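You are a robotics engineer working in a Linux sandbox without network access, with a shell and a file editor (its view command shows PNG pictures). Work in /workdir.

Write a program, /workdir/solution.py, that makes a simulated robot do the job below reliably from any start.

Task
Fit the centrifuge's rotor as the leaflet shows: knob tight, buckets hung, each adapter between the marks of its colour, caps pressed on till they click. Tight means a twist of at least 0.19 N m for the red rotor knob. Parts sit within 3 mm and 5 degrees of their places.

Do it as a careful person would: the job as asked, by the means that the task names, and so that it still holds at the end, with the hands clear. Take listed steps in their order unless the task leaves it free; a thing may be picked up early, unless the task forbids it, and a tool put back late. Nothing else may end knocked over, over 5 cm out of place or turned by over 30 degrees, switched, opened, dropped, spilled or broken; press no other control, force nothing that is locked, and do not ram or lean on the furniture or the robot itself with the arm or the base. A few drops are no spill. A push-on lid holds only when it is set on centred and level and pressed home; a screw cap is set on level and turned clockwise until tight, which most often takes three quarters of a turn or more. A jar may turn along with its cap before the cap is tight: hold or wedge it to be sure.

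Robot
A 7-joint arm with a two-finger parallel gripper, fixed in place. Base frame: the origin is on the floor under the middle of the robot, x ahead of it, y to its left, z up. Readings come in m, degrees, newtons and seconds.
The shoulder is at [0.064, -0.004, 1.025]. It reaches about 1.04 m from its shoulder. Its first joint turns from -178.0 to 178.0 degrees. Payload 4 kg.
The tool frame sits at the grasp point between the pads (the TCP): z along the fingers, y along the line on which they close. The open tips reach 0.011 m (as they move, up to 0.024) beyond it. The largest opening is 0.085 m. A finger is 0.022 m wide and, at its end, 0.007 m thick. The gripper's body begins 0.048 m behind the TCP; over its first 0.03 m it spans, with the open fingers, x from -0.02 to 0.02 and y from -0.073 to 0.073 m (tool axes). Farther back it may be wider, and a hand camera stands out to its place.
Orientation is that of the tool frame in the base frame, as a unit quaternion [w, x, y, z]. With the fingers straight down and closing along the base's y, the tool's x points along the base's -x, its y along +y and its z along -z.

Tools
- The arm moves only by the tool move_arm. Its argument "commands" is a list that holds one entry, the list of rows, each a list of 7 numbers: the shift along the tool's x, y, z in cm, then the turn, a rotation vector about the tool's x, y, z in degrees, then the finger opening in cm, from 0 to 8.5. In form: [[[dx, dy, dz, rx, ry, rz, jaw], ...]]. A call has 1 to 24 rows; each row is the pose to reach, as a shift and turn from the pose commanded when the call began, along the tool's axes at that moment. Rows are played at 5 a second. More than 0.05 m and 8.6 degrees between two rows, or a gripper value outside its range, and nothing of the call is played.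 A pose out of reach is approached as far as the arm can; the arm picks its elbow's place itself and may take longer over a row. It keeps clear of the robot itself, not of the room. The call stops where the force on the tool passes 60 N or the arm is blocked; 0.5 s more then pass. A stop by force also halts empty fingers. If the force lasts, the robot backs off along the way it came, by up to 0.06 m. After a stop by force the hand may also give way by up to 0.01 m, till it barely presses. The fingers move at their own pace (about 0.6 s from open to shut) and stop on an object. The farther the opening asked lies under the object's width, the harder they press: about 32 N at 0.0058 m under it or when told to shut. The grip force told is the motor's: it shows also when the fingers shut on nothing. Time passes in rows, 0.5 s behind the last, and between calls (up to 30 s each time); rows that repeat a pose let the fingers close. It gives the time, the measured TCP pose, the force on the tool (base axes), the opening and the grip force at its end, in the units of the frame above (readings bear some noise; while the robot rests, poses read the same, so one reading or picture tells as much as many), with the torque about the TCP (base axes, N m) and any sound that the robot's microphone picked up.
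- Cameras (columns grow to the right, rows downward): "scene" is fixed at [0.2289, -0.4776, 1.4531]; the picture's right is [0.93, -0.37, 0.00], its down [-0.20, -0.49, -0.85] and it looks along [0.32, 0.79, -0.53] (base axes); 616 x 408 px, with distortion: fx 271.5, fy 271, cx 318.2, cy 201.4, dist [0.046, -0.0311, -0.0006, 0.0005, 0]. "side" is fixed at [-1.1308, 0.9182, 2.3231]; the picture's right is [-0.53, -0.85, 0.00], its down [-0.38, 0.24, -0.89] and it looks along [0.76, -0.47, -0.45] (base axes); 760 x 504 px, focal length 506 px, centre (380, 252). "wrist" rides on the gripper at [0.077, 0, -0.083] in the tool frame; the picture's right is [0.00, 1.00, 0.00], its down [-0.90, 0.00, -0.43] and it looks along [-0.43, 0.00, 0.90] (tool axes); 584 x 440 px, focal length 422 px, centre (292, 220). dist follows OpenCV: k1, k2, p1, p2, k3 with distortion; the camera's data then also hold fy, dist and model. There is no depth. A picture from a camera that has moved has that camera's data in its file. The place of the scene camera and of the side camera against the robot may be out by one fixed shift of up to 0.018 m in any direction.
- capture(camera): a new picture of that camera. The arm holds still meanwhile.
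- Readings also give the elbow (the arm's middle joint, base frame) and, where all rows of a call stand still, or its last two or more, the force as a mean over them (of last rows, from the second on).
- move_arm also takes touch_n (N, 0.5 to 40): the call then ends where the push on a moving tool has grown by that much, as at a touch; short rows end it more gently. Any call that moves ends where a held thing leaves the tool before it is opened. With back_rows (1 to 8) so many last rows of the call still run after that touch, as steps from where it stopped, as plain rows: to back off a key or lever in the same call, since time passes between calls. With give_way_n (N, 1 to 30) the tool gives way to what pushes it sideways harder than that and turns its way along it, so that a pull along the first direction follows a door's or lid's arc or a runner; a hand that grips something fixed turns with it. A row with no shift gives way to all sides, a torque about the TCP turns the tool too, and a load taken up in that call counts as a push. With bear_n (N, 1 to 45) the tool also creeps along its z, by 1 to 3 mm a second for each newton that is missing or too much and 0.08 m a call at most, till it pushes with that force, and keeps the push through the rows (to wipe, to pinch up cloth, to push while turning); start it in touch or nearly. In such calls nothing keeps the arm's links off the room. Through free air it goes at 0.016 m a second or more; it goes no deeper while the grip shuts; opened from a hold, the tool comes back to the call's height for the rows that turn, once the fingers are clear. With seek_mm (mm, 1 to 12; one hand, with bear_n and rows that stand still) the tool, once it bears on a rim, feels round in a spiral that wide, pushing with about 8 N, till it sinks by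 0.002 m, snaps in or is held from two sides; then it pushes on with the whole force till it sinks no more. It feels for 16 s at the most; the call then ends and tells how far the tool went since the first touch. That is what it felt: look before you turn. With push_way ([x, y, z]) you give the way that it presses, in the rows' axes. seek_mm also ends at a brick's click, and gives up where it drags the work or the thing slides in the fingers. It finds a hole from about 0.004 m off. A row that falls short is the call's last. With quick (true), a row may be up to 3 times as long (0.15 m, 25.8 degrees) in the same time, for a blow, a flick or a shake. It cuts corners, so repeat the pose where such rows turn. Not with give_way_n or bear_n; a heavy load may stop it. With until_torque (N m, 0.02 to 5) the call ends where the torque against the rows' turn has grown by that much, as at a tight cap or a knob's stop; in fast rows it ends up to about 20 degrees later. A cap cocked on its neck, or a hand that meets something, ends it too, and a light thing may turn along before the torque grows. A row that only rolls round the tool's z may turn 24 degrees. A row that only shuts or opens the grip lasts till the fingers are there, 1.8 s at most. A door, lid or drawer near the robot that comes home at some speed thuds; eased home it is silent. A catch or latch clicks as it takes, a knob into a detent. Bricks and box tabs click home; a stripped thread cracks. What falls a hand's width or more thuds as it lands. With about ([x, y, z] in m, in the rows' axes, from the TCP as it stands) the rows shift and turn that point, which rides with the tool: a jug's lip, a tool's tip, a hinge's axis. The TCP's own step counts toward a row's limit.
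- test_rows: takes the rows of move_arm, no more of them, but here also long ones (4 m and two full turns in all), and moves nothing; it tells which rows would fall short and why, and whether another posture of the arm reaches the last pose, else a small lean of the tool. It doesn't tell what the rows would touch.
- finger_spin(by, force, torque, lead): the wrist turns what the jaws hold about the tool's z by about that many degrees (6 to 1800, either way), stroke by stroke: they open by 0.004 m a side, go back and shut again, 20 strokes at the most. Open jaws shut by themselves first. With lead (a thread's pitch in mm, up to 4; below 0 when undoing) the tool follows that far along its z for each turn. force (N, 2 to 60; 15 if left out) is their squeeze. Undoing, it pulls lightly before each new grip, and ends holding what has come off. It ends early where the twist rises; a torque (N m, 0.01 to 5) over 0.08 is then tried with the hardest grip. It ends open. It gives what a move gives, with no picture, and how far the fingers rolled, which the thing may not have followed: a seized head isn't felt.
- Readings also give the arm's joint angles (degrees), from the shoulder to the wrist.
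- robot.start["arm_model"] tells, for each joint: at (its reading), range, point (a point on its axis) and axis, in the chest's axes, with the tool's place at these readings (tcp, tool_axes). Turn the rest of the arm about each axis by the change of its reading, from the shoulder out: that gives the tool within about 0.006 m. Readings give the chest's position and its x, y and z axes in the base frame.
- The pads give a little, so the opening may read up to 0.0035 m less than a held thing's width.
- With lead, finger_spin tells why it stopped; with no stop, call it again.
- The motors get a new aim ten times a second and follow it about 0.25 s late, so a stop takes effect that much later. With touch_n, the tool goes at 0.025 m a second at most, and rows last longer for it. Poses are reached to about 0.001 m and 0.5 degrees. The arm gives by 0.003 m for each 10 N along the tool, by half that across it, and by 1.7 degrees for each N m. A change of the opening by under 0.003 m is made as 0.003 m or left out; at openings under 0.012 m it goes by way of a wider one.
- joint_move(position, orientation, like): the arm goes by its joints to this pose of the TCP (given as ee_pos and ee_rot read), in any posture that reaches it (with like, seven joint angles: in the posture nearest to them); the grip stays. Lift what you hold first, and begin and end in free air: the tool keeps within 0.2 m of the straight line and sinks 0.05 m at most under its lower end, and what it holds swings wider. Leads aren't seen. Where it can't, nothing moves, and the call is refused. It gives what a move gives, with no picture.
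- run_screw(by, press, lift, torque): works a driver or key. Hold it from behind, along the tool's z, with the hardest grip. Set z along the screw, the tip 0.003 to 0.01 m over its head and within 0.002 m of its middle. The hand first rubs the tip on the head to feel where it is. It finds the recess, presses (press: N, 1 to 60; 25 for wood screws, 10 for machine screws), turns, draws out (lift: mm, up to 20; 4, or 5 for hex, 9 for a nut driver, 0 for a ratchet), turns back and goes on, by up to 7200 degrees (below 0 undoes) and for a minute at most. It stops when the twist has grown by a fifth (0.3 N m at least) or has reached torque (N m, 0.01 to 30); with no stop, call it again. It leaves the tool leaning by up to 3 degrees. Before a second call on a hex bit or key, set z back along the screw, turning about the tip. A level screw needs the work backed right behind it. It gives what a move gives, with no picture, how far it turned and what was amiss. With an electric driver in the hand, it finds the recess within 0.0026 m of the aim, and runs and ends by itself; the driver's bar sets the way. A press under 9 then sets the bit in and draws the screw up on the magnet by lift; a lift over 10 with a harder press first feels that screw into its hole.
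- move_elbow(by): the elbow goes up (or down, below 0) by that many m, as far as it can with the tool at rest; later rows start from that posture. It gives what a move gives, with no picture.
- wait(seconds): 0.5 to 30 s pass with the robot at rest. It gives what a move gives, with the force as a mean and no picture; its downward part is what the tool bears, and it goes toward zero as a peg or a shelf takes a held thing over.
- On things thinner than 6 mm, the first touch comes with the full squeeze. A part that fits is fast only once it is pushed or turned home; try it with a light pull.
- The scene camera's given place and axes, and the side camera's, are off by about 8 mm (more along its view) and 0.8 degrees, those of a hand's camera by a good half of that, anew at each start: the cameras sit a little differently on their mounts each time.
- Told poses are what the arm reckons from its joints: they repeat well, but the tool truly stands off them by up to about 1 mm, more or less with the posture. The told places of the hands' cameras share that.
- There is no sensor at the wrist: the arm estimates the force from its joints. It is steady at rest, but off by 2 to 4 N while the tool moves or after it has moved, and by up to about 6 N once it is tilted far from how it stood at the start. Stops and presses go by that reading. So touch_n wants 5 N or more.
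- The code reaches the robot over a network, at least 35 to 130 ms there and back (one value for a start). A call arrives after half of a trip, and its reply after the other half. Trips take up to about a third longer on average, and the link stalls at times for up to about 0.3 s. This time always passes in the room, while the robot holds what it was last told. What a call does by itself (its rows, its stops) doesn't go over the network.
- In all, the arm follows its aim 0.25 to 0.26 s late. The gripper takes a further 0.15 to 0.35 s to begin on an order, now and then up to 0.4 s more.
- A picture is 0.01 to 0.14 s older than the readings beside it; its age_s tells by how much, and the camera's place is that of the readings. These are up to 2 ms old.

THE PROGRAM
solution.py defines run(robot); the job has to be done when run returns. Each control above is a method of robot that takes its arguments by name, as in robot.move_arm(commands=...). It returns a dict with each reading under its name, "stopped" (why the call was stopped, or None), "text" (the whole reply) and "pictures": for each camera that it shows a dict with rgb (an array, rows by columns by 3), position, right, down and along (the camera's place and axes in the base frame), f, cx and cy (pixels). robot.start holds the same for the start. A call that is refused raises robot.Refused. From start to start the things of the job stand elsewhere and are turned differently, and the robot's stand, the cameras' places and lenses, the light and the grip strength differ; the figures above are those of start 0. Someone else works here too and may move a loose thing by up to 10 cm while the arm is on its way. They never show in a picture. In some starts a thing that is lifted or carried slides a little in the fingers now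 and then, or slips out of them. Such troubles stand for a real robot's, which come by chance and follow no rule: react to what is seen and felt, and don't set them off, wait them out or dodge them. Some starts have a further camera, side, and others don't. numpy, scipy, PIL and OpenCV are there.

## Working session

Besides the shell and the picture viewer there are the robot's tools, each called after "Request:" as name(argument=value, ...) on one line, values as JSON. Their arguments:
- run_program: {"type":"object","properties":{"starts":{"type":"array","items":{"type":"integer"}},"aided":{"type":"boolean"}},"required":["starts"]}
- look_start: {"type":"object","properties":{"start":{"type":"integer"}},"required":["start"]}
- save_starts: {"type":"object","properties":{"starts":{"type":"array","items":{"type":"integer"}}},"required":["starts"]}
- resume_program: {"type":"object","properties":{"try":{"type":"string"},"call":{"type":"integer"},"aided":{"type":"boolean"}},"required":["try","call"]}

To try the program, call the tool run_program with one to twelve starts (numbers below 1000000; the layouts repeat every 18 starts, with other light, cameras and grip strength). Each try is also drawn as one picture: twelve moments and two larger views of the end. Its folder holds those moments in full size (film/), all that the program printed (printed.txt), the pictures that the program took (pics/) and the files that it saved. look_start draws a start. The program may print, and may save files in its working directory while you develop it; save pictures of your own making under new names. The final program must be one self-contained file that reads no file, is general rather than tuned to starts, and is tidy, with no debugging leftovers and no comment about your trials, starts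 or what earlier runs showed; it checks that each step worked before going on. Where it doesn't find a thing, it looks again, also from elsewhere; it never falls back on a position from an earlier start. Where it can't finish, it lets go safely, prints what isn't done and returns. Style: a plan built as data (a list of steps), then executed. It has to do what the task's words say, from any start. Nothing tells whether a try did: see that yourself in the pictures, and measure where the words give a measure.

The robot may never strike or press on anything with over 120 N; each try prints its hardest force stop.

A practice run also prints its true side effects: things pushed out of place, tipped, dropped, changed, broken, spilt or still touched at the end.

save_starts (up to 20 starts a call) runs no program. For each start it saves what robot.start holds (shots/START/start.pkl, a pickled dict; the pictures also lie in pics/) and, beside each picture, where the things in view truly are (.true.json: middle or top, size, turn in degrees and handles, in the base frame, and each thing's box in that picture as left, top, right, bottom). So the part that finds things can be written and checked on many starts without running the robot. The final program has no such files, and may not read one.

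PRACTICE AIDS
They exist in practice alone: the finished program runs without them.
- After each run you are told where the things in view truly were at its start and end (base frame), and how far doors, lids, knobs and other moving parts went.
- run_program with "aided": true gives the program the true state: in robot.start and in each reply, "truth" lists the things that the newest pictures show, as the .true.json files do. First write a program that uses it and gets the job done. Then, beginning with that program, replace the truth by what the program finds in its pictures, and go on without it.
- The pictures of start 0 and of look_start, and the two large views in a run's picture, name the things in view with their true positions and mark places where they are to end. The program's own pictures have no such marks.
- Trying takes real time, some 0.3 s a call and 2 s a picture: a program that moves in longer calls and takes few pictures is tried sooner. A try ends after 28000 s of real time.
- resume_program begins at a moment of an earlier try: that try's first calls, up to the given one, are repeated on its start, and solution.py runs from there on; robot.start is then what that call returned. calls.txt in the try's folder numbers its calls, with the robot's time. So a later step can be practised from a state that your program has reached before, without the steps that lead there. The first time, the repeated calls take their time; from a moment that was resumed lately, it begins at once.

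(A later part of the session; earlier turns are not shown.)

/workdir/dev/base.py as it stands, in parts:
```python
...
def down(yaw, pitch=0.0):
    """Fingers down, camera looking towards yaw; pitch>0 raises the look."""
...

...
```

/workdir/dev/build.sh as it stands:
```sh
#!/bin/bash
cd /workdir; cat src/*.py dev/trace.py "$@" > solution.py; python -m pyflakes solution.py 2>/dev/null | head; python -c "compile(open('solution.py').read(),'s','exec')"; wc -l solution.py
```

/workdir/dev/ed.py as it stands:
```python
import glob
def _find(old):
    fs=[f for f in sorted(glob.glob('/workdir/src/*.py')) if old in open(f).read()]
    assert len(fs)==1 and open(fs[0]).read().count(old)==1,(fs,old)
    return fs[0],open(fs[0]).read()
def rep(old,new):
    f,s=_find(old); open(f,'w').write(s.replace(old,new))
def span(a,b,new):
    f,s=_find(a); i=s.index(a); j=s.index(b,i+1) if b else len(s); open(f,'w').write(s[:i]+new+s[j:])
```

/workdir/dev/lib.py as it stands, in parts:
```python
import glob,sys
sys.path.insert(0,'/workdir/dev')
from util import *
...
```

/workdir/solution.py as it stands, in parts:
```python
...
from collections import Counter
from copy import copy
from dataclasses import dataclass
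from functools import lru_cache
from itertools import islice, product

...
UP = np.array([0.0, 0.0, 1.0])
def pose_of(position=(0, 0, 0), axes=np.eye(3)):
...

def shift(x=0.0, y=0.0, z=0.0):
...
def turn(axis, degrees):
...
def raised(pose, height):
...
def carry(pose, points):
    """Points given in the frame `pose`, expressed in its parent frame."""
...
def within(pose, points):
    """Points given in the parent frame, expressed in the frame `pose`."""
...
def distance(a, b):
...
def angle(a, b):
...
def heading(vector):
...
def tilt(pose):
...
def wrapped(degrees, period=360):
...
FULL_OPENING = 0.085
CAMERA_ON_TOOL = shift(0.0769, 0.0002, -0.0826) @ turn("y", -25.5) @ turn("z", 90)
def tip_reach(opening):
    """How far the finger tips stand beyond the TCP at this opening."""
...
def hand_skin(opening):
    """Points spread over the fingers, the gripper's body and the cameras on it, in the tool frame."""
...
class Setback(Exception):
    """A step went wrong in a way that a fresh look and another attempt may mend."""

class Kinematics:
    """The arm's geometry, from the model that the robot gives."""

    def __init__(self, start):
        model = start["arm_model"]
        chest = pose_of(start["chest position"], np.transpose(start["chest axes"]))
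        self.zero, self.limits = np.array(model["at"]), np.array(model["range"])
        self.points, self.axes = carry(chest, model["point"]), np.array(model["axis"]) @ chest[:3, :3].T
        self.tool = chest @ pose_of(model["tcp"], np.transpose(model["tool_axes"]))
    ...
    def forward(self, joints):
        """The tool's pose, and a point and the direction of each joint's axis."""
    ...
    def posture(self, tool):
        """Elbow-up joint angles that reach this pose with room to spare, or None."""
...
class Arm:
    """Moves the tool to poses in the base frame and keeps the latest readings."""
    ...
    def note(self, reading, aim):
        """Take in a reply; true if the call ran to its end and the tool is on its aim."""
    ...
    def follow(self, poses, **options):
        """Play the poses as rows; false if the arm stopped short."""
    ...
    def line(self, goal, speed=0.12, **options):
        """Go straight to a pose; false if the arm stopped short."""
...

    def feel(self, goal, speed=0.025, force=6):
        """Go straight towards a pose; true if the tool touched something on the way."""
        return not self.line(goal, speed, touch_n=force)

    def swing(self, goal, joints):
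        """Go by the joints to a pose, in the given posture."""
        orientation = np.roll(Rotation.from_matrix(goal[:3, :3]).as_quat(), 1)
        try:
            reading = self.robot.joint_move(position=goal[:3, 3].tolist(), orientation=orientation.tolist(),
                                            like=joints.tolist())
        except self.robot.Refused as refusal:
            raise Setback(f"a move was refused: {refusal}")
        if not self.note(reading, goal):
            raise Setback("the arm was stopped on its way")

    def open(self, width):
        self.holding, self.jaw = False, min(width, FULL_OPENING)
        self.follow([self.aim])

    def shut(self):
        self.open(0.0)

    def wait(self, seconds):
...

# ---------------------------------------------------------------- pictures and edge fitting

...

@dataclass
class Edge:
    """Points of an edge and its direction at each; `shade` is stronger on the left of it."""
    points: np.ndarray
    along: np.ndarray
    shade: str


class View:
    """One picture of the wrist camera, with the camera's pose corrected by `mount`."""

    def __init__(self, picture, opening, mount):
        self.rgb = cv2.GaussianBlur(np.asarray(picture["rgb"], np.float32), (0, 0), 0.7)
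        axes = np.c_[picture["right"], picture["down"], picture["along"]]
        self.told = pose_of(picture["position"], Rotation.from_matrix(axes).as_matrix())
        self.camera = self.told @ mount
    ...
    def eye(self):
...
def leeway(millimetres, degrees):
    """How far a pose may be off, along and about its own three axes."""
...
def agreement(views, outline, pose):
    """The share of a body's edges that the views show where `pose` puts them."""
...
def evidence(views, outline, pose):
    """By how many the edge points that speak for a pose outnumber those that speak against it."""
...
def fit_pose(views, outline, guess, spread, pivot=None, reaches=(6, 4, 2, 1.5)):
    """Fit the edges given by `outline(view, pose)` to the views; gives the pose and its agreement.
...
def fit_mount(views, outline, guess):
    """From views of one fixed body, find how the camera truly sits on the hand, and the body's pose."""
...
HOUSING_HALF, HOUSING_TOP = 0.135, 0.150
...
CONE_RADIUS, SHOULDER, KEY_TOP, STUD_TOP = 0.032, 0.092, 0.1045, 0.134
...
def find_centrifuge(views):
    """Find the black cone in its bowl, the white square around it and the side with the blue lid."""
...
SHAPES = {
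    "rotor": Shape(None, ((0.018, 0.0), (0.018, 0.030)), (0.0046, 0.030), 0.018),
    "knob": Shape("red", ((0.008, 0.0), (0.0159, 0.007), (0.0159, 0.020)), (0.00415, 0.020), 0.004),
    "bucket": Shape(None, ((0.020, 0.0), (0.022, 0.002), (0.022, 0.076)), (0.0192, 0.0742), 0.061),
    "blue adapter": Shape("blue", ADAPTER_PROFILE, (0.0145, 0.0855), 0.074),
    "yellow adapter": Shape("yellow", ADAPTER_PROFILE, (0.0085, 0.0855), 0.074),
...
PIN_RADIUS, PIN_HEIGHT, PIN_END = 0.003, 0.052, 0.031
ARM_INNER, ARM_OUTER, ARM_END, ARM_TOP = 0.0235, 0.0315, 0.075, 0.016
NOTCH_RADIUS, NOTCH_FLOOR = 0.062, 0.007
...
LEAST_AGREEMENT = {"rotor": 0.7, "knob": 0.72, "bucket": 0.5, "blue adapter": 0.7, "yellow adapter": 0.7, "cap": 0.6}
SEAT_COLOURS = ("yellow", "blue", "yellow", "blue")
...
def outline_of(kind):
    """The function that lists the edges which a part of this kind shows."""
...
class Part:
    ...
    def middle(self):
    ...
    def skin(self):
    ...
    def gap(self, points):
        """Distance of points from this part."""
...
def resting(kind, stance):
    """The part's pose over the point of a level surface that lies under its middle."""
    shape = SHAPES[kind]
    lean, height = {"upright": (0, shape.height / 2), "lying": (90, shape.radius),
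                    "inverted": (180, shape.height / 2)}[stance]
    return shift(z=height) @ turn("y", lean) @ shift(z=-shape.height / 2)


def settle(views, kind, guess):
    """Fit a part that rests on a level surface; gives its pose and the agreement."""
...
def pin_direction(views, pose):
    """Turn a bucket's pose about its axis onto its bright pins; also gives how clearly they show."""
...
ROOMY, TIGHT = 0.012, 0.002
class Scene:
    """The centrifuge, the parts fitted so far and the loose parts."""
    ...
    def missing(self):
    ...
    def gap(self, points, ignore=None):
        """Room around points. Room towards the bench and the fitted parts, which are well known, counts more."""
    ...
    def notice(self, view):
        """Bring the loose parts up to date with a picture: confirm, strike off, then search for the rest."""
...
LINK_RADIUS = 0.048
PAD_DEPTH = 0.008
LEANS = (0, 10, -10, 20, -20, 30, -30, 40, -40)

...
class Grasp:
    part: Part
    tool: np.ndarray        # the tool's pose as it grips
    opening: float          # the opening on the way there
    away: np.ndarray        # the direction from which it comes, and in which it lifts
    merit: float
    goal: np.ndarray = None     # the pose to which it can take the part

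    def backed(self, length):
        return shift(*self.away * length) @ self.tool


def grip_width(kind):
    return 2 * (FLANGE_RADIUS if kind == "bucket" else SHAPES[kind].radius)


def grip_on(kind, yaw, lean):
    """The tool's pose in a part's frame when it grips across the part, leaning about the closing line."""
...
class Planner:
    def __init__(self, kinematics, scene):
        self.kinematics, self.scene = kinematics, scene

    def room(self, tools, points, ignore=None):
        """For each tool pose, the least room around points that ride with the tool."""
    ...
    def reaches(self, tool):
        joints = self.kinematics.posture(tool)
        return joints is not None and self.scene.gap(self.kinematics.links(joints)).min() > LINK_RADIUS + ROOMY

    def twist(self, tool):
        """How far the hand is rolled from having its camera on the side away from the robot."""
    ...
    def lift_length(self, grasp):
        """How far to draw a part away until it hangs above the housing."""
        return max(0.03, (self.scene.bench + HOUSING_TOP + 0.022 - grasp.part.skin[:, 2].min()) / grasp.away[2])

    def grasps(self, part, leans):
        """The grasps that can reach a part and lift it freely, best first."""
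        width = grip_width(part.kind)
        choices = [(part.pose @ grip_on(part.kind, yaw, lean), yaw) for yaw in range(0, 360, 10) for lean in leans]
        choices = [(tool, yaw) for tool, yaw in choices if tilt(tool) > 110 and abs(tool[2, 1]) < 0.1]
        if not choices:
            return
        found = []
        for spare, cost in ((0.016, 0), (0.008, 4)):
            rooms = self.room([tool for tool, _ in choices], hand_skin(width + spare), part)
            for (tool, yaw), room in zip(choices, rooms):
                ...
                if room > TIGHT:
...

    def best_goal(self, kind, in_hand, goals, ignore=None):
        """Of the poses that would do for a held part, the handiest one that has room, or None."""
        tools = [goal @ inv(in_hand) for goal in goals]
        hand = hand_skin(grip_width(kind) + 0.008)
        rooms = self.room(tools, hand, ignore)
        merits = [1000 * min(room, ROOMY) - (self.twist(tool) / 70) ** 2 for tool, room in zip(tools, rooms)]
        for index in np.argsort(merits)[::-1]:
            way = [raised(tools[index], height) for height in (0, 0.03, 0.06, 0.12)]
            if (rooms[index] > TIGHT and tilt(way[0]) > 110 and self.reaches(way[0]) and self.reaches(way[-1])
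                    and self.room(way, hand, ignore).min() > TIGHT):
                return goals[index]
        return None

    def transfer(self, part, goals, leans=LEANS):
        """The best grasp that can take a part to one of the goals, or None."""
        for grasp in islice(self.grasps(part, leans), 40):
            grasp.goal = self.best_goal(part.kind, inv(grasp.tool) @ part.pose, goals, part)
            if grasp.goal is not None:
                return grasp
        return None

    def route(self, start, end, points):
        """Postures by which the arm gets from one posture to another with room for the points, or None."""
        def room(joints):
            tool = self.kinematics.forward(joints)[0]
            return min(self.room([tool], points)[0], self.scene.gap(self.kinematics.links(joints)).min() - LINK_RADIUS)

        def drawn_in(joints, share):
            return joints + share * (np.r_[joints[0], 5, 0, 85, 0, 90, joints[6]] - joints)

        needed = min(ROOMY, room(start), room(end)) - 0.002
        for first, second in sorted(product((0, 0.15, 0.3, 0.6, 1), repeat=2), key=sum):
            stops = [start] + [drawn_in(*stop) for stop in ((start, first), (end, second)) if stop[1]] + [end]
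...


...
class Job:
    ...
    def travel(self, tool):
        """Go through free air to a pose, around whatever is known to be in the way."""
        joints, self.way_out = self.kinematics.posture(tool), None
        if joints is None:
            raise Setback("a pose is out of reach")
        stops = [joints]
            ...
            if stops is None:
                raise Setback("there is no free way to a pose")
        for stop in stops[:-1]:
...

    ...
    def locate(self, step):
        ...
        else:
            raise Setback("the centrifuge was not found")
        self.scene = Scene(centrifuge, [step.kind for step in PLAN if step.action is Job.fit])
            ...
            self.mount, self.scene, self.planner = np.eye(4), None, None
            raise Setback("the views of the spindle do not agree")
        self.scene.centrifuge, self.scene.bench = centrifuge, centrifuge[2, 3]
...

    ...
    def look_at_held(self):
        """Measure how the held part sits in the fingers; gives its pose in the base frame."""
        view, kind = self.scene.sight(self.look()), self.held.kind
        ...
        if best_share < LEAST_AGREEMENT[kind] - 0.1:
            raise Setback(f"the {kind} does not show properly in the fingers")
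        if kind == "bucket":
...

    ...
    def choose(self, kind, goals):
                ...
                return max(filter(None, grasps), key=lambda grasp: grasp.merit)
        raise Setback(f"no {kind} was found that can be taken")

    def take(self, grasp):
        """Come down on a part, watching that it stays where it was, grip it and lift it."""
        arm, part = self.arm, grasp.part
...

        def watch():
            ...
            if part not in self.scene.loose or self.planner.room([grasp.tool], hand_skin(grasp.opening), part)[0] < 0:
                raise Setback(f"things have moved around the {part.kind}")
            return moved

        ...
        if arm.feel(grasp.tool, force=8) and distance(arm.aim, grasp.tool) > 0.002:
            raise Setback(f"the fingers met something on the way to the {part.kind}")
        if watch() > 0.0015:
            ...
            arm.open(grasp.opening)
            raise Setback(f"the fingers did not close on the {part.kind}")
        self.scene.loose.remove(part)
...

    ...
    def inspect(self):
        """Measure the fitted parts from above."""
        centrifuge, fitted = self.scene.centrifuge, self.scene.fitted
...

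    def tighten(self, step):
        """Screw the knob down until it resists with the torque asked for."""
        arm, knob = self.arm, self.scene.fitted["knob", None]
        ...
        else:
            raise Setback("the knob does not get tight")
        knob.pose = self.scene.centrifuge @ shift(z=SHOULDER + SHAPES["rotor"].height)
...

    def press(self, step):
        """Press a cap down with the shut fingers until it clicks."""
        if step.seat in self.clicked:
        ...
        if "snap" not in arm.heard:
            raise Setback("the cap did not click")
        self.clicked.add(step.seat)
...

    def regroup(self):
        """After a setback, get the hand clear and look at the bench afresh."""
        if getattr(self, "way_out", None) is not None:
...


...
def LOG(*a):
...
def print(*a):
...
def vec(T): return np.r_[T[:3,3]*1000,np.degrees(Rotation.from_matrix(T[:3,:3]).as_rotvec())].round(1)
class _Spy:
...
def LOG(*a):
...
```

```bash
cd /workdir && python - <<'E'
import sys; sys.path.insert(0,'/workdir/dev')
from ed import *
span('    def feel(self','    def swing','''    def feel(self, goal, slack=0.002, force=7):
        """Go gently towards a pose; false if something stops the tool more than `slack` short of it."""
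        for _ in range(3):
            start = self.aim
            if self.line(goal, 0.025, touch_n=force) or distance(self.aim, goal) < slack:
                return True
            if distance(self.aim, start) < 0.002:
                break
        return False

''')
span('    def best_goal(self','    def route','''    def best_goal(self, kind, in_hand, goals, ignore=None):
        """Of the places that would do for a held part, the handiest one that has room, or None."""
        to_tool, hand = inv(in_hand), hand_skin(grip_width(kind) + RELEASE)
        choices = [(goal, raised(goal.pose, goal.slack) @ to_tool) for goal in goals]
        choices = [(goal, tool) for goal, tool in choices if can_grip(tool)]
        if not choices:
            return None
        rooms = self.room([tool for _, tool in choices], hand, ignore)
        merits = [1000 * min(room, ROOMY) - (self.twist(tool) / 70) ** 2 + goal.merit
                  for (goal, tool), room in zip(choices, rooms)]
        for index in np.argsort(merits)[::-1]:
            goal, tool = choices[index]
            way = [raised(tool, height) for height in np.linspace(0, self.hover(goal.pose), 5)]
            if (rooms[index] > TIGHT and self.reaches(way[0]) and self.reaches(way[-1])
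                    and self.room(way, hand, ignore).min() > TIGHT):
                return goal
        return None

    def transfer(self, part, goals, leans=LEANS):
        """The best grasp that can take a part to one of the goals, or None."""
        tried = []
        for grasp in self.grasps(part, leans):
            if any(grasp.tool is tool for tool in tried):
                continue
            if self.best_goal(part.kind, inv(grasp.tool) @ part.pose, goals, part):
                return grasp
            tried.append(grasp.tool)
            if len(tried) > 30:
                break
        return None

''')
rep('''    goal: np.ndarray = None     # the pose to which it can take the part
''','')
rep('''def grip_width(kind):''','''@dataclass
class Goal:
    pose: np.ndarray        # where the part is to end
    way_in: float           # how far above that it starts to engage
    slack: float = 0.0      # how far above that it may be let go
    merit: float = 0.0
    seat: int = None


def can_grip(tool):
    """The fingers point downwards and close along a level line."""
    return tilt(tool) > 115 and abs(tool[2, 1]) < 0.15


def grip_width(kind):''')
rep('if tilt(tool) > 110 and abs(tool[2, 1]) < 0.1]','if can_grip(tool)]')
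rep('''PAD_DEPTH = 0.008
''','''PAD_DEPTH = 0.008           # from the finger tips back to where the pads meet a part's axis
RELEASE = 0.008             # how much the fingers open to let go
CARRY_HEIGHT = HOUSING_TOP + 0.022
''')
rep('''        return max(0.03, (self.scene.bench + HOUSING_TOP + 0.022 - grasp.part.skin[:, 2].min()) / grasp.away[2])
''','''        return max(0.04, (self.scene.bench + CARRY_HEIGHT - grasp.part.skin[:, 2].min()) / grasp.away[2])

    def hover(self, pose):
        """How far above this pose a part is carried."""
        return self.scene.bench + CARRY_HEIGHT - pose[2, 3]
''')
rep('''        joints = self.kinematics.posture(tool)
        return joints is not None and''','''        if any(distance(tool, other) < 0.03 and angle(tool, other) < 15 for other in self.refused):
            return False
        joints = self.kinematics.posture(tool)
        return joints is not None and''')
rep('''        self.kinematics, self.scene = kinematics, scene
''','''        self.kinematics, self.scene = kinematics, scene
        self.refused = []
''')
E
cat > src/80_job.py <<'E'
# ---------------------------------------------------------------- the work

# Where the camera hovers to see the bench, in the centrifuge's frame.
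LOOKOUTS = ((0, 0.3), (0, -0.3), (0.12, 0.28), (0.1, -0.26), (-0.15, 0.25), (-0.15, -0.25), (-0.04, 0.45), (-0.06, -0.42))
KNOB_TORQUE, LEAST_TORQUE, THREAD_PITCH = 0.3, 0.19, 1.25
HARDEST_PRESS = 54
PRESS_SLANT = 0.12          # under load the arm gives outwards by this share of what it gives upwards


def looking_at(target, yaw, span, slant=0):
    """The tool pose from which the camera looks down at a point, its picture's top towards `yaw`."""
    camera = pose_of(target) @ turn("z", yaw - 90) @ turn("x", 180 - slant) @ shift(z=-span)
    return camera @ inv(CAMERA_ON_TOOL)


class Job:
    def __init__(self, robot):
        self.robot, self.arm, self.kinematics = robot, Arm(robot), Kinematics(robot.start)
        self.mount = np.eye(4)
        self.scene = self.planner = None
        self.held = None            # the part in the fingers, with its pose in the tool frame
        self.way_out = None         # where the tool can go back to in a straight line
        self.tight, self.clicked = False, set()

    # ---- moving and looking

    def look(self):
        picture = self.robot.capture(camera="wrist")["pictures"]["wrist"]
        return View(picture, self.arm.opening, self.mount)

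    def travel(self, tool):
        """Go through free air to a pose, around whatever is known to be in the way."""
        joints, self.way_out = self.kinematics.posture(tool), None
        if joints is None:
            raise Setback("a pose is out of reach")
        stops = [joints]
        if self.planner:
            points = hand_skin(round(self.arm.opening, 3))
            if self.arm.holding:
                points = np.vstack([points, self.held.skin])
            stops = self.planner.route(self.arm.joints, joints, points)
        if not (stops and all(self.arm.swing(self.kinematics.forward(stop)[0], stop) for stop in stops[:-1])
                and self.arm.swing(tool, joints)):
            if self.planner:
                self.planner.refused.append(tool)
            raise NoWay("there is no free way to a pose")

    def look_from(self, tools):
        """Pictures from those of the poses that the arm gets to."""
        for tool in tools:
            if self.planner.reaches(tool) and self.planner.room([tool], hand_skin(FULL_OPENING))[0] > ROOMY:
                with suppress(NoWay):
                    self.travel(tool)
                    self.arm.open(FULL_OPENING)
                    yield self.look()

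    def above(self, ahead, left, span, yaw=0, slant=0):
        """The tool pose for looking at a point of the bench that is given in the centrifuge's frame."""
        centrifuge = self.scene.centrifuge
        return looking_at(carry(centrifuge, (ahead, left, 0)), heading(centrifuge[:3, 0]) + yaw, span, slant)

    def locate(self, step):
        """Find the centrifuge, from several views of it the true seat of the wrist camera, and then the parts."""
        self.arm.open(FULL_OPENING)
        for bearing in (30, 0, 60, -30, -60):
            with suppress(NoWay):
                self.travel(looking_at(self.kinematics.shoulder + 0.5 * turn("z", bearing)[:3, 0], bearing, 1.32))
            first = self.look()
            centrifuge = find_centrifuge([first])
            if centrifuge is not None:
                break
        else:
            raise Setback("the centrifuge was not found")
        self.scene = Scene(centrifuge, {step.kind: step.count for step in PLAN if step.action is Job.fit})
        self.planner = Planner(self.kinematics, self.scene)
        views = list(self.look_from([
            self.above(*LOOKOUTS[1], 0.5), self.above(-0.01, 0, 0.42, -80), self.above(0, 0.06, 0.33, -90, 25),
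            self.above(-0.01, 0, 0.42), self.above(0, -0.06, 0.33, 90, 25), self.above(-0.01, 0, 0.42, 80),
            self.above(*LOOKOUTS[0], 0.5)]))
        mount, centrifuge = fit_mount([first] + views, spindle_outline, centrifuge)
        if len(views) < 5 or agreement(views[1:-1], spindle_outline, centrifuge) < 0.55:
            self.scene = self.planner = None
            raise Setback("the views of the spindle do not agree")
        self.mount, self.scene.centrifuge, self.scene.bench = mount, centrifuge, centrifuge[2, 3]
        for view in (views[0], views[-1]):
            self.scene.notice(view)
        if self.scene.missing():
            self.look_around()
        places = [part.pose[:3, 3] for part in self.scene.loose]
        self.scene.clear_spots = [(a + b) / 2 for a, b in combinations_with_replacement(places, 2)]

    def look_around(self):
        """Look over the bench, the near side first, from more and more places until every part is accounted for."""
        side = np.sign(within(self.scene.centrifuge, self.arm.aim[:3, 3])[1])
        spots = sorted(LOOKOUTS, key=lambda spot: LOOKOUTS.index(spot) - 2 * (spot[1] * side > 0))
        for view in self.look_from(self.above(*spot, 0.5) for spot in spots):
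            self.scene.notice(view)
            if not self.scene.missing():
                return

    def examine(self, part):
        """Settle from several sides how a part that has fallen lies."""
        kind, bearing = part.kind, heading(part.middle - self.kinematics.shoulder)
        along = heading(part.pose[:3, 2] + 0.01 * part.pose[:3, 0])
        spot = pose_of(np.r_[part.middle[:2], part.skin[:, 2].min()]) @ turn("z", along)
        poses = [spot @ turn("z", yaw) @ resting(kind, stance)
                 for yaw, stance in ((0, "upright"), (0, "inverted"), (0, "lying"), (180, "lying"))]
        end_on = bearing + wrapped(along - bearing, 180)
        yaws = [end_on, end_on + 180, end_on + 40, end_on - 40, bearing, bearing + 70, bearing - 70]
        tools = [looking_at(part.middle, yaw, 0.3, slant) for slant in (38, 20, 0, -20) for yaw in yaws]
        scores = np.zeros(len(poses))
        for view in islice(self.look_from(tools), 2):
            views = [self.scene.sight(view, part)]
            poses = [settle(views, kind, pose)[0] for pose in poses]
            scores += [evidence(views, outline_of(kind), pose) for pose in poses]
        LOG("   examine", kind, scores)
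        part.pose = poses[scores.argmax()]

    def look_at_held(self):
        """Measure how the held part sits in the fingers; gives its pose in the base frame."""
        view, kind = self.scene.sight(self.look()), self.held.kind
        pads = view.tool @ shift(z=tip_reach(self.arm.opening) - PAD_DEPTH)
        expected = inv(pads) @ view.tool @ self.held.pose
        spread = leeway((4, 1, 4), (1, 4, 4 * (kind == "rotor")))
        best, best_share = None, 0
        for slide, lean in product((0, 0.006, -0.004, 0.012), (0, -10, 10, -22, 22)):
            guess = pads @ shift(z=slide) @ turn("y", lean) @ expected
            pose, share = fit_pose([view], outline_of(kind), guess, spread, pads, (12, 8, 5, 3, 2, 1.5))
            if share > best_share:
                best, best_share = pose, share
            if share > 0.8:
                break
        if best_share < LEAST_AGREEMENT[kind] - 0.1:
            raise Setback(f"the {kind} does not show properly in the fingers")
        if kind == "bucket":
            turned, contrast = pin_direction([view], best)
            if contrast > 0.3:
                best = turned
        self.held.pose = inv(view.tool) @ best
        LOG("   share", round(best_share, 2))
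        return best

    # ---- taking and putting

    def places_for(self, kind):
        """The free places in the centrifuge for a part of this kind, in every turn that leaves it alike."""
        centrifuge, fitted = self.scene.centrifuge, self.scene.fitted
        if kind == "rotor":
            goals = [Goal(centrifuge @ shift(z=SHOULDER) @ turn("z", 90), STUD_TOP - SHOULDER)]
        elif kind == "knob":
            goals = [Goal(centrifuge @ shift(z=STUD_TOP - 0.004), 0.004)]
        else:
            goals = []
            for seat, colour in enumerate(SEAT_COLOURS):
                notches = fitted["rotor", None].pose @ turn("z", 90 * seat) @ shift(NOTCH_RADIUS)
                near_lid = 100 * within(centrifuge, notches[:3, 3])[0]
                if (kind, seat) in fitted:
                    continue
                if kind == "bucket":
                    foot = NOTCH_FLOOR + PIN_RADIUS - PIN_HEIGHT
                    goals.append(Goal(raised(notches, foot), ARM_TOP - foot, 0.001, near_lid, seat))
                    continue
                mouth = pose_of(carry(fitted["bucket", seat].pose, UP * SHAPES["bucket"].height))
                if kind == "cap":
                    goals.append(Goal(raised(mouth, -0.005), 0.019, 0.0, near_lid, seat))
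                elif SHAPES[kind].colour == colour:
                    goals.append(Goal(raised(mouth, -0.072), 0.072, 0.002, near_lid, seat))
        yaws = range(0, 360, 180 if kind in ("rotor", "bucket") else 20)
        return [replace(goal, pose=goal.pose @ turn("z", yaw)) for goal in goals for yaw in yaws]

    def bench_places(self, part, stance):
        """Poses in which a part can be put on a roomy spot of the bench near it."""
        spots = np.array(self.scene.clear_spots)
        rooms = self.scene.gap(spots + 0.02 * UP, part)
        merits = (200 * np.minimum(rooms, 0.08) - 15 * norm(spots - part.middle, axis=1)
                  - 30 * abs(norm((spots - self.kinematics.shoulder)[:, :2], axis=1) - 0.55))
        needed = 0.01 + norm(Part(part.kind, resting(part.kind, stance)).skin[:, :2], axis=1).max()
        rolls = [resting(part.kind, stance) @ turn("z", roll) for roll in range(0, 360, 10 if stance == "lying" else 360)]
        return [Goal(pose_of(spots[index]) @ turn("z", yaw) @ roll, 0.005, merit=merits[index])
                for index in [index for index in np.argsort(-merits) if rooms[index] > needed][:3]
                for yaw in range(0, 360, 20) for roll in rolls]

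    def choose(self, kind, goals):
        """The best grasp for taking a part of this kind to its place or, failing that, to a better pose on the bench."""
        parts = [part for part in self.scene.loose if part.kind == kind]
        grasps = [self.planner.transfer(part, goals) for part in parts if tilt(part.pose) < 20]
        if any(grasps):
            return max(filter(None, grasps), key=lambda grasp: grasp.merit), None
        for part in parts:
            if tilt(part.pose) > 20:
                self.examine(part)
            stance = "lying" if tilt(part.pose) > 135 else "upright"
            leans = [lean + 180 * (stance == "lying") for lean in range(-50, 51, 10)]
            grasp = self.planner.transfer(part, self.bench_places(part, stance), wrapped(np.array(leans)))
            if grasp:
                return grasp, stance
        raise Setback(f"no {kind} was found that can be taken")

    def take(self, grasp):
        """Come down on a part, watching that it stays where it was, grip it and lift it."""
        arm, part = self.arm, grasp.part
        grip = inv(part.pose) @ grasp.tool

        def watch():
            self.scene.notice(self.look())
            moved = distance(part.pose @ grip, grasp.tool)
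            grasp.tool = pose_of((part.pose @ grip)[:3, 3], grasp.tool[:3, :3])
            if part not in self.scene.loose or self.planner.room([grasp.tool], hand_skin(grasp.opening), part)[0] < 0:
                raise Setback(f"things have moved around the {part.kind}")
            return moved

        self.travel(grasp.backed(self.planner.lift_length(grasp)))
        self.way_out = arm.aim
        arm.open(grasp.opening)
        watch()
        arm.line(grasp.backed(0.04))
        watch()
        if not arm.feel(grasp.tool):
            raise Setback(f"the fingers met something on the way to the {part.kind}")
        if watch() > 0.002:
            arm.feel(grasp.tool)
        arm.shut()
        if abs(arm.opening + 0.001 - grip_width(part.kind)) > 0.004:
            arm.open(grasp.opening)
            raise Setback(f"the fingers did not close on the {part.kind}")
        self.scene.loose.remove(part)
        self.held, arm.holding = Part(part.kind, inv(grasp.tool) @ part.pose), True
        arm.line(raised(grasp.tool, 0.006))
        arm.line(self.way_out)
        self.look_at_held()

    def put(self, goal):
        """Carry the held part over a place, lower it by feel, and let go once a picture shows it down."""
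        arm, held = self.arm, self.held
        self.travel(raised(goal.pose, self.planner.hover(goal.pose)) @ inv(held.pose))
        self.way_out = arm.aim
        entry = raised(goal.pose, goal.way_in + 0.005)
        self.look_at_held()
        for _ in range(6):
            arm.line(entry @ inv(held.pose), 0.08)
            if norm((self.look_at_held() - entry)[:2, 3]) > 0.001:
                arm.line(entry @ inv(held.pose))
            arm.heard = ""
            arm.feel(raised(goal.pose, -0.006) @ inv(held.pose), 0.009 + goal.slack)
            if self.look_at_held()[2, 3] < goal.pose[2, 3] + goal.slack + 0.0028:
                break
            arm.line(raised(arm.aim, 0.004))
        else:
            raise Setback(f"the {held.kind} does not go down into its place")
        arm.open(grip_width(held.kind) + RELEASE)
        arm.line(raised(arm.aim, 0.045))

    def fit(self, step):
        """Fetch one part, gripping it anew on the bench if need be, and put it in its place."""
        kind, goals = step.kind, self.places_for(step.kind)
        for _ in range(6):
            stance = None
            if not self.arm.holding:
                grasp, stance = self.choose(kind, goals)
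                self.take(grasp)
            goal = None if stance else self.planner.best_goal(kind, self.held.pose, goals)
            if goal:
                break
            self.put_aside(stance or "upright")
        else:
            raise Setback(f"no grip on the {kind} leaves room to put it in")
        self.put(goal)
        self.scene.fitted[kind, goal.seat] = Part(kind, goal.pose)
        self.scene.wanted[kind] -= 1
        if kind == "cap" and "snap" in self.arm.heard:
            self.clicked.add(goal.seat)
        self.inspect()

    def put_aside(self, stance):
        part = Part(self.held.kind, self.arm.aim @ self.held.pose)
        goal = self.planner.best_goal(part.kind, self.held.pose, self.bench_places(part, stance))
        if goal is None:
            raise Setback(f"there is no room to put the {part.kind} down")
        self.put(goal)
        self.scene.loose.append(Part(part.kind, goal.pose))

    def inspect(self):
        """Measure the fitted parts from above."""
        centrifuge, fitted = self.scene.centrifuge, self.scene.fitted
        view = next(self.look_from([self.above(0, 0, span) for span in (0.34, 0.38, 0.42)]))
        for key, part in fitted.items():
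            if key[0] != "cap" and ("cap", key[1]) in fitted:
                continue
            sight = self.scene.sight(view, part)
            top = pose_of(carry(part.pose, UP * SHAPES[part.kind].height))
            spread = leeway(3, (0, 0, 3 * (part.kind == "rotor")))
            pose, share = fit_pose([sight], outline_of(part.kind), part.pose, spread, top)
            LOG("   inspect", key, round(share, 2), vec(inv(centrifuge) @ pose))
            if share > 0.4:
                part.pose = shift(z=part.pose[2, 3] - pose[2, 3]) @ pose

    def tighten(self, step):
        """Screw the knob down until it resists with the torque asked for."""
        arm, knob, grip = self.arm, self.scene.fitted["knob", None], grip_on("knob", 0, 0)
        tool = pose_of(np.r_[self.scene.centrifuge[:2, 3], knob.pose[2, 3]], self.scene.centrifuge[:3, :3]) @ grip
        self.travel(raised(tool, 0.04))
        self.way_out = arm.aim
        arm.open(grip_width("knob") + 0.016)
        arm.feel(tool)
        for _ in range(12):
            reading = self.robot.finger_spin(by=360, force=20, torque=KNOB_TORQUE, lead=THREAD_PITCH)
            arm.note(reading, np.eye(4))
            LOG("   spin", reading["fingers rolled"], reading["stopped"])
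            if "torque" in str(reading["stopped"]):
                break
        else:
            raise Setback("the knob does not get tight")
        knob.pose = self.scene.centrifuge @ shift(z=SHOULDER + SHAPES["rotor"].height)
        arm.line(raised(arm.aim, 0.05))
        self.tight = True
        self.inspect()

    def press(self, step):
        """Press a cap down with the shut fingers until it clicks."""
        arm, fitted = self.arm, self.scene.fitted
        seat = min(set(range(step.count)) - self.clicked)
        top = carry(fitted["cap", seat].pose, UP * SHAPES["cap"].height)
        notches = fitted["rotor", None].pose @ turn("z", 90 * seat) @ shift(NOTCH_RADIUS)
        spot = raised(notches, top[2] - notches[2, 3] + tip_reach(0))
        tools = [spot @ turn("z", yaw) @ turn("x", 180) for yaw in range(0, 360, 15)]
        rooms = self.planner.room([raised(tool, 0.004) for tool in tools], hand_skin(0.0))
        tool = min((tool for tool, room in zip(tools, rooms) if room > ROOMY), key=self.planner.twist)
        arm.shut()
        self.travel(raised(tool, 0.02))
        self.way_out, arm.heard, idle = arm.aim, "", arm.force
        arm.line(tool, 0.03)
        outward = turn("z", heading(top - self.kinematics.shoulder))[:3, 0]
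        for depth in np.arange(0.005, 0.045, 0.002):
            steady = arm.line(shift(*(-UP - PRESS_SLANT * outward) * depth) @ tool, 0.01)
            if "snap" in arm.heard or not steady or (arm.force - idle)[2] > HARDEST_PRESS:
                break
        LOG("   press", seat, round(depth, 3), (arm.force - idle).round(1), vec(inv(tool) @ arm.pose))
        arm.line(tool, 0.03)
        arm.line(self.way_out)
        if "snap" not in arm.heard:
            raise Setback("the cap did not click")
        self.clicked.add(seat)
        if len(self.clicked) == step.count:
            self.inspect()

    def regroup(self):
        """After a setback, get the hand clear and look at the bench afresh."""
        if self.way_out is not None:
            self.arm.line(self.way_out)
        if self.scene and not self.arm.holding:
            self.look_around()

    def is_done(self, step):
        if step.action is Job.fit:
            return self.scene is not None and self.scene.wanted[step.kind] == 0
        return {Job.locate: self.scene is not None, Job.tighten: self.tight,
                Job.press: len(self.clicked) == step.count}[step.action]


E
cat > src/90_plan.py <<'E'
# ---------------------------------------------------------------- the plan

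@dataclass(frozen=True)
class Step:
    title: str
    action: callable
    kind: str = None
    count: int = 1


PLAN = [
    Step("find the centrifuge and the parts", Job.locate),
    Step("set the rotor on the spindle", Job.fit, "rotor"),
    Step("set the knob on the stud", Job.fit, "knob"),
    Step("tighten the knob", Job.tighten),
    Step("hang the buckets", Job.fit, "bucket", 4),
    Step("put the blue adapters between the blue marks", Job.fit, "blue adapter", 2),
    Step("put the yellow adapters between the yellow marks", Job.fit, "yellow adapter", 2),
    Step("set the caps on", Job.fit, "cap", 4),
    Step("press the caps till they click", Job.press, "cap", 4),
]
MOST_SETBACKS_IN_A_ROW = 5


def run(robot):
    job, setbacks = Job(robot), 0
    while setbacks < MOST_SETBACKS_IN_A_ROW:
        step = next((step for step in PLAN if not job.is_done(step)), None)
        if step is None:
            break
        try:
            if setbacks:
                job.regroup()
            LOG("STEP", step.title)
            step.action(job, step)
            setbacks = 0
        except Setback as setback:
            print(f"{step.title}: {setback}")
            setbacks += 1
    left = [step.title for step in PLAN if not job.is_done(step)]
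    print("Not done: " + left[0] if left else "Done.")
E
python - <<'E'
import sys; sys.path.insert(0,'/workdir/dev')
from ed import *
span('    def swing(self','    def shut','''    def swing(self, goal, joints):
        """Go by the joints to a pose, in the given posture; false if the robot refuses."""
        orientation = np.roll(Rotation.from_matrix(goal[:3, :3]).as_quat(), 1)
        try:
            reading = self.robot.joint_move(position=goal[:3, 3].tolist(), orientation=orientation.tolist(),
                                            like=joints.tolist())
        except self.robot.Refused:
            return False
        if not self.note(reading, goal):
            raise Setback("the arm was stopped on its way")
        return True

    def open(self, width):
        if abs(width - self.jaw) > 0.001:
            self.holding, self.jaw = False, min(width, FULL_OPENING)
            self.follow([self.aim])

''')
rep('''class Kinematics:''','''class NoWay(Setback):
    """The arm cannot get to a pose."""


class Kinematics:''')
rep('from copy import copy\nfrom dataclasses import dataclass','from contextlib import suppress\nfrom copy import copy\nfrom dataclasses import dataclass, replace')
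rep('import islice, product','import combinations_with_replacement, islice, product')
E
dev/build.sh; cat > /tmp/x.py <<'E'
def run(robot):
    a=Arm(_Spy(robot)); a.jaw=.047; a.shut(); a.wait(.5); m0=a.reading['moment'][2]; t=a.aim
    for d in (0.5,1,1.5,2,2.5,3,4,5,7,10,14,20):
        a.line(t@turn('z',d)); print(d,round(a.reading['moment'][2]-m0,2),vec(inv(t)@a.pose)[5],a.reading.get('heard'))
    a.open(.05); a.line(raised(a.aim,.05)); print([x for x in robot.capture(camera='wrist')['truth'] if x['name'] in('rotor','red rotor knob')])
E
cp solution.py /tmp/full.py; cat /tmp/x.py >> solution.py; grep -n "finger_spin" runs/010_start3/calls.txt | tail -1
```

```text
1492 solution.py
79:79 302.4 s finger_spin
```

```bash
cd /workdir && ls && wc -l src/*.py && cat src/00_head.py src/10_geometry.py src/20_hand.py src/25_arm.py
```

```text
dev
pics
runs
shots
solution.py
src
start0
v
   15 src/00_head.py
  102 src/10_geometry.py
   37 src/20_hand.py
  140 src/25_arm.py
  217 src/30_vision.py
   73 src/40_centrifuge.py
  245 src/50_parts.py
   55 src/60_scene.py
  155 src/70_planner.py
  359 src/80_job.py
   41 src/90_plan.py
 1439 total
"""Fit a swing-out rotor into a centrifuge: rotor, knob, buckets, adapters, caps."""

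from collections import Counter
from contextlib import suppress
from copy import copy
from dataclasses import dataclass, replace
from functools import lru_cache
from itertools import combinations_with_replacement, islice, product

import cv2
import numpy as np
from numpy.linalg import inv, norm
from scipy.spatial.transform import Rotation


# ---------------------------------------------------------------- geometry
# A pose is a 4 x 4 matrix. Lengths are in metres, angles in degrees.

UP = np.array([0.0, 0.0, 1.0])


def pose_of(position=(0, 0, 0), axes=np.eye(3)):
    pose = np.eye(4)
    pose[:3, :3], pose[:3, 3] = axes, position
    return pose


def shift(x=0.0, y=0.0, z=0.0):
    return pose_of((x, y, z))


def turn(axis, degrees):
    return pose_of(axes=Rotation.from_euler(axis, degrees, degrees=True).as_matrix())


def raised(pose, height):
    return shift(z=height) @ pose


def carry(pose, points):
    """Points given in the frame `pose`, expressed in its parent frame."""
    return np.asarray(points) @ pose[:3, :3].T + pose[:3, 3]


def within(pose, points):
    """Points given in the parent frame, expressed in the frame `pose`."""
    return (np.asarray(points) - pose[:3, 3]) @ pose[:3, :3]


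def nudged(pose, step):
    """The pose after a shift and a turn (radians) along its own axes."""
    return pose @ pose_of(step[:3], Rotation.from_rotvec(step[3:]).as_matrix())


def between(a, b, share):
    spin = Rotation.from_matrix(a[:3, :3].T @ b[:3, :3]).as_rotvec()
    return nudged(a, share * np.r_[within(a, b[:3, 3]), spin])


def distance(a, b):
    return norm(a[:3, 3] - b[:3, 3])


def angle(a, b):
    return np.degrees(Rotation.from_matrix(a[:3, :3].T @ b[:3, :3]).magnitude())


def heading(vector):
    return np.degrees(np.arctan2(vector[1], vector[0]))


def tilt(pose):
    return np.degrees(np.arccos(np.clip(pose[2, 2], -1, 1)))


def wrapped(degrees, period=360):
    return (degrees + period / 2) % period - period / 2


def circle(radius, height, count=48):
    """Points of a level circle and its anticlockwise direction at each."""
    a = np.arange(count) * 2 * np.pi / count
    outward = np.c_[np.cos(a), np.sin(a), np.zeros(count)]
    return outward * radius + UP * height, np.cross(UP, outward)


def rectangle(middle, half_x, half_y, count=6):
    """Points on the sides of a level rectangle and its anticlockwise direction at each."""
    outward = np.repeat(circle(1, 0, 4)[0], count, axis=0)
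    along = np.cross(UP, outward)
    spread = np.tile(np.linspace(-0.7, 0.7, count), 4)[:, None]
    return middle + (outward + spread * along) * [half_x, half_y, 0], along


def box_gap(points, low, high):
    """Signed distance of points from a box."""
    d = np.maximum(np.subtract(low, points), points - np.asarray(high))
    return norm(np.maximum(d, 0), axis=-1) + np.minimum(d.max(axis=-1), 0)


def cylinder_gap(points, radius, low, high):
    """Signed distance of points from a cylinder about the z axis."""
    flat = np.stack([np.hypot(points[..., 0], points[..., 1]), points[..., 2]], axis=-1)
    return box_gap(flat, (-radius, low), (radius, high))


def box_corners(low, high):
    return np.array(list(product(*zip(low, high))))


def box_skin(low, high, spacing):
    """Points spread over the faces of a box."""
    ticks = [np.linspace(a, b, int(np.ceil((b - a) / spacing)) + 1) for a, b in zip(low, high)]
    grid = np.stack(np.meshgrid(*ticks), axis=-1).reshape(-1, 3)
    return grid[box_gap(grid, low, high) > -1e-6]


# ---------------------------------------------------------------- the hand

FULL_OPENING = 0.085
CAMERA_ON_TOOL = shift(0.0769, 0.0002, -0.0826) @ turn("y", -25.5) @ turn("z", 90)


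def tip_reach(opening):
    """How far the finger tips stand beyond the TCP at this opening."""
    link = 0.05715
    return 0.024 - link + np.sqrt(link ** 2 - (opening / 2 - 0.0055) ** 2)


def finger_boxes(opening):
    """Pads, finger backs and knuckles as boxes in the tool frame."""
    tip, half = tip_reach(opening), opening / 2
    boxes = []
    for width, inner, outer, back, front in ((0.011, 0.0, 0.007, 0.0375, 0.0),
                                             (0.010, 0.007, 0.0135, 0.040, 0.006),
                                             (0.020, 0.0, 0.030, 0.075, 0.040)):
        for side in (1, -1):
            near, far = sorted((side * (half + inner), side * (half + outer)))
            boxes.append(((-width, near, tip - back), (width, far, tip - front)))
    return boxes


@lru_cache
def hand_skin(opening):
    """Points spread over the fingers, the gripper's body and the cameras on it, in the tool frame."""
    body = (((-0.020, -0.068, -0.103), (0.020, 0.068, -0.050)),
            ((-0.056, -0.017, -0.120), (-0.033, 0.017, -0.084)),
            ((0.035, -0.021, -0.115), (0.100, 0.021, -0.078)),
            ((0.000, -0.045, -0.170), (0.082, 0.045, -0.135)))
    return np.vstack([box_skin(*box, 0.008) for box in finger_boxes(opening)[:4]]
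                     + [box_skin(*box, 0.015) for box in (*finger_boxes(opening)[4:], *body)]
                     + [circle(0.040, z, 20)[0] for z in np.arange(-0.145, -0.1, 0.014)])


# ---------------------------------------------------------------- the arm

class Setback(Exception):
    """A step went wrong in a way that a fresh look and another attempt may mend."""


class NoWay(Setback):
    """The arm cannot get to a pose."""


class Kinematics:
    """The arm's geometry, from the model that the robot gives."""

    def __init__(self, start):
        model = start["arm_model"]
        chest = pose_of(start["chest position"], np.transpose(start["chest axes"]))
        self.zero, self.limits = np.array(model["at"]), np.array(model["range"])
        self.points, self.axes = carry(chest, model["point"]), np.array(model["axis"]) @ chest[:3, :3].T
        self.tool = chest @ pose_of(model["tcp"], np.transpose(model["tool_axes"]))
        self.shoulder = self.points[0] * [1, 1, 0]

    def forward(self, joints):
        """The tool's pose, and a point and the direction of each joint's axis."""
        motion, points, axes = np.eye(4), [], []
        spins = Rotation.from_rotvec(self.axes * np.radians(joints - self.zero)[:, None]).as_matrix()
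        for point, axis, spin in zip(self.points, self.axes, spins):
            points.append(carry(motion, point))
            axes.append(motion[:3, :3] @ axis)
            motion = motion @ pose_of(point - spin @ point, spin)
        return motion @ self.tool, np.array(points), np.array(axes)

    def posture(self, tool):
        """Elbow-up joint angles that reach this pose with room to spare, or None."""
        bearing = heading(carry(tool, -0.31 * UP) - self.shoulder)
        joints = np.array([bearing, 35, 0, 80, 0, 65, heading(tool[:3, 1]) - bearing + 90])
        used = [0, 1, 3, 4, 5, 6]
        for _ in range(25):
            now, points, axes = self.forward(joints)
            error = np.r_[tool[:3, 3] - now[:3, 3], 0.3 * Rotation.from_matrix(tool[:3, :3] @ now[:3, :3].T).as_rotvec()]
            if norm(error) < 2e-4:
                joints = wrapped(joints)
                inside = np.all((joints > self.limits[:, 0] + 5) & (joints < self.limits[:, 1] - 5))
                return joints if inside and joints[3] > 22 and joints[5] > 12 else None
            jacobian = np.r_[np.cross(axes, now[:3, 3] - points).T, 0.3 * axes.T][:, used]
            step = np.linalg.solve(jacobian.T @ jacobian + 1e-5 * np.eye(6), jacobian.T @ error)
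            joints[used] += np.degrees(step) * min(1, 0.4 / abs(step).max())
        return None

    def links(self, joints):
        """Points along the middle of the forearm and the wrist."""
        tool, points, _ = self.forward(joints)
        return np.vstack([np.linspace(points[3], points[5], 12), np.linspace(points[5], carry(tool, -0.17 * UP), 8)])


class Arm:
    """Moves the tool to poses in the base frame and keeps the latest readings."""

    def __init__(self, robot):
        self.robot, self.reading = robot, robot.start
        self.aim, self.jaw, self.holding = self.pose, min(self.opening, FULL_OPENING), False
        self.heard = ""

    @property
    def pose(self):
        return pose_of(self.reading["ee_pos"], Rotation.from_quat(np.roll(self.reading["ee_rot"], -1)).as_matrix())

    @property
    def opening(self):
        return self.reading["grip_width"]

    @property
    def joints(self):
        return np.array(self.reading["joint angles"])

    @property
    def force(self):
        return np.array(self.reading["force"])

    def note(self, reading, aim):
        """Take in a reply; true if the call ran to its end and the tool is on its aim."""
        self.reading = reading
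        self.heard += str(reading.get("heard") or "")
        give = 0.004 + 0.001 * norm(self.force)
        arrived = not reading["stopped"] and distance(self.pose, aim) < give and angle(self.pose, aim) < 500 * give
        self.aim = aim if arrived else self.pose
        if self.holding and (self.opening < 0.01 or "left the tool" in str(reading["stopped"])):
            self.holding = False
            raise Setback("the part slipped out of the fingers")
        return arrived

    def follow(self, poses, **options):
        """Play the poses as rows; false if the arm stopped short."""
        for first in range(0, len(poses), 24):
            batch = poses[first:first + 24]
            steps = [inv(self.aim) @ pose for pose in batch]
            rows = [np.r_[100 * step[:3, 3], Rotation.from_matrix(step[:3, :3]).as_rotvec(degrees=True),
                          100 * self.jaw].tolist() for step in steps]
            if not self.note(self.robot.move_arm(commands=[rows], **options), batch[-1]):
                return False
        return True

    def line(self, goal, speed=0.12, **options):
        """Go straight to a pose; false if the arm stopped short."""
        rows = int(max(distance(self.aim, goal) * 5 / speed, angle(self.aim, goal) / 6)) + 1
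        return self.follow([between(self.aim, goal, (row + 1) / rows) for row in range(rows)], **options)

    def feel(self, goal, slack=0.002, force=7):
        """Go gently towards a pose; false if something stops the tool more than `slack` short of it."""
        for _ in range(3):
            start = self.aim
            if self.line(goal, 0.025, touch_n=force) or distance(self.aim, goal) < slack:
                return True
            if distance(self.aim, start) < 0.002:
                break
        return False

    def swing(self, goal, joints):
        """Go by the joints to a pose, in the given posture; false if the robot refuses."""
        orientation = np.roll(Rotation.from_matrix(goal[:3, :3]).as_quat(), 1)
        try:
            reading = self.robot.joint_move(position=goal[:3, 3].tolist(), orientation=orientation.tolist(),
                                            like=joints.tolist())
        except self.robot.Refused:
            return False
        if not self.note(reading, goal):
            raise Setback("the arm was stopped on its way")
        return True

    def open(self, width):
        if abs(width - self.jaw) > 0.001:
            self.holding, self.jaw = False, min(width, FULL_OPENING)
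            self.follow([self.aim])

    def shut(self):
        self.open(0.0)

    def wait(self, seconds):
        self.note(self.robot.wait(seconds=seconds), self.aim)
```

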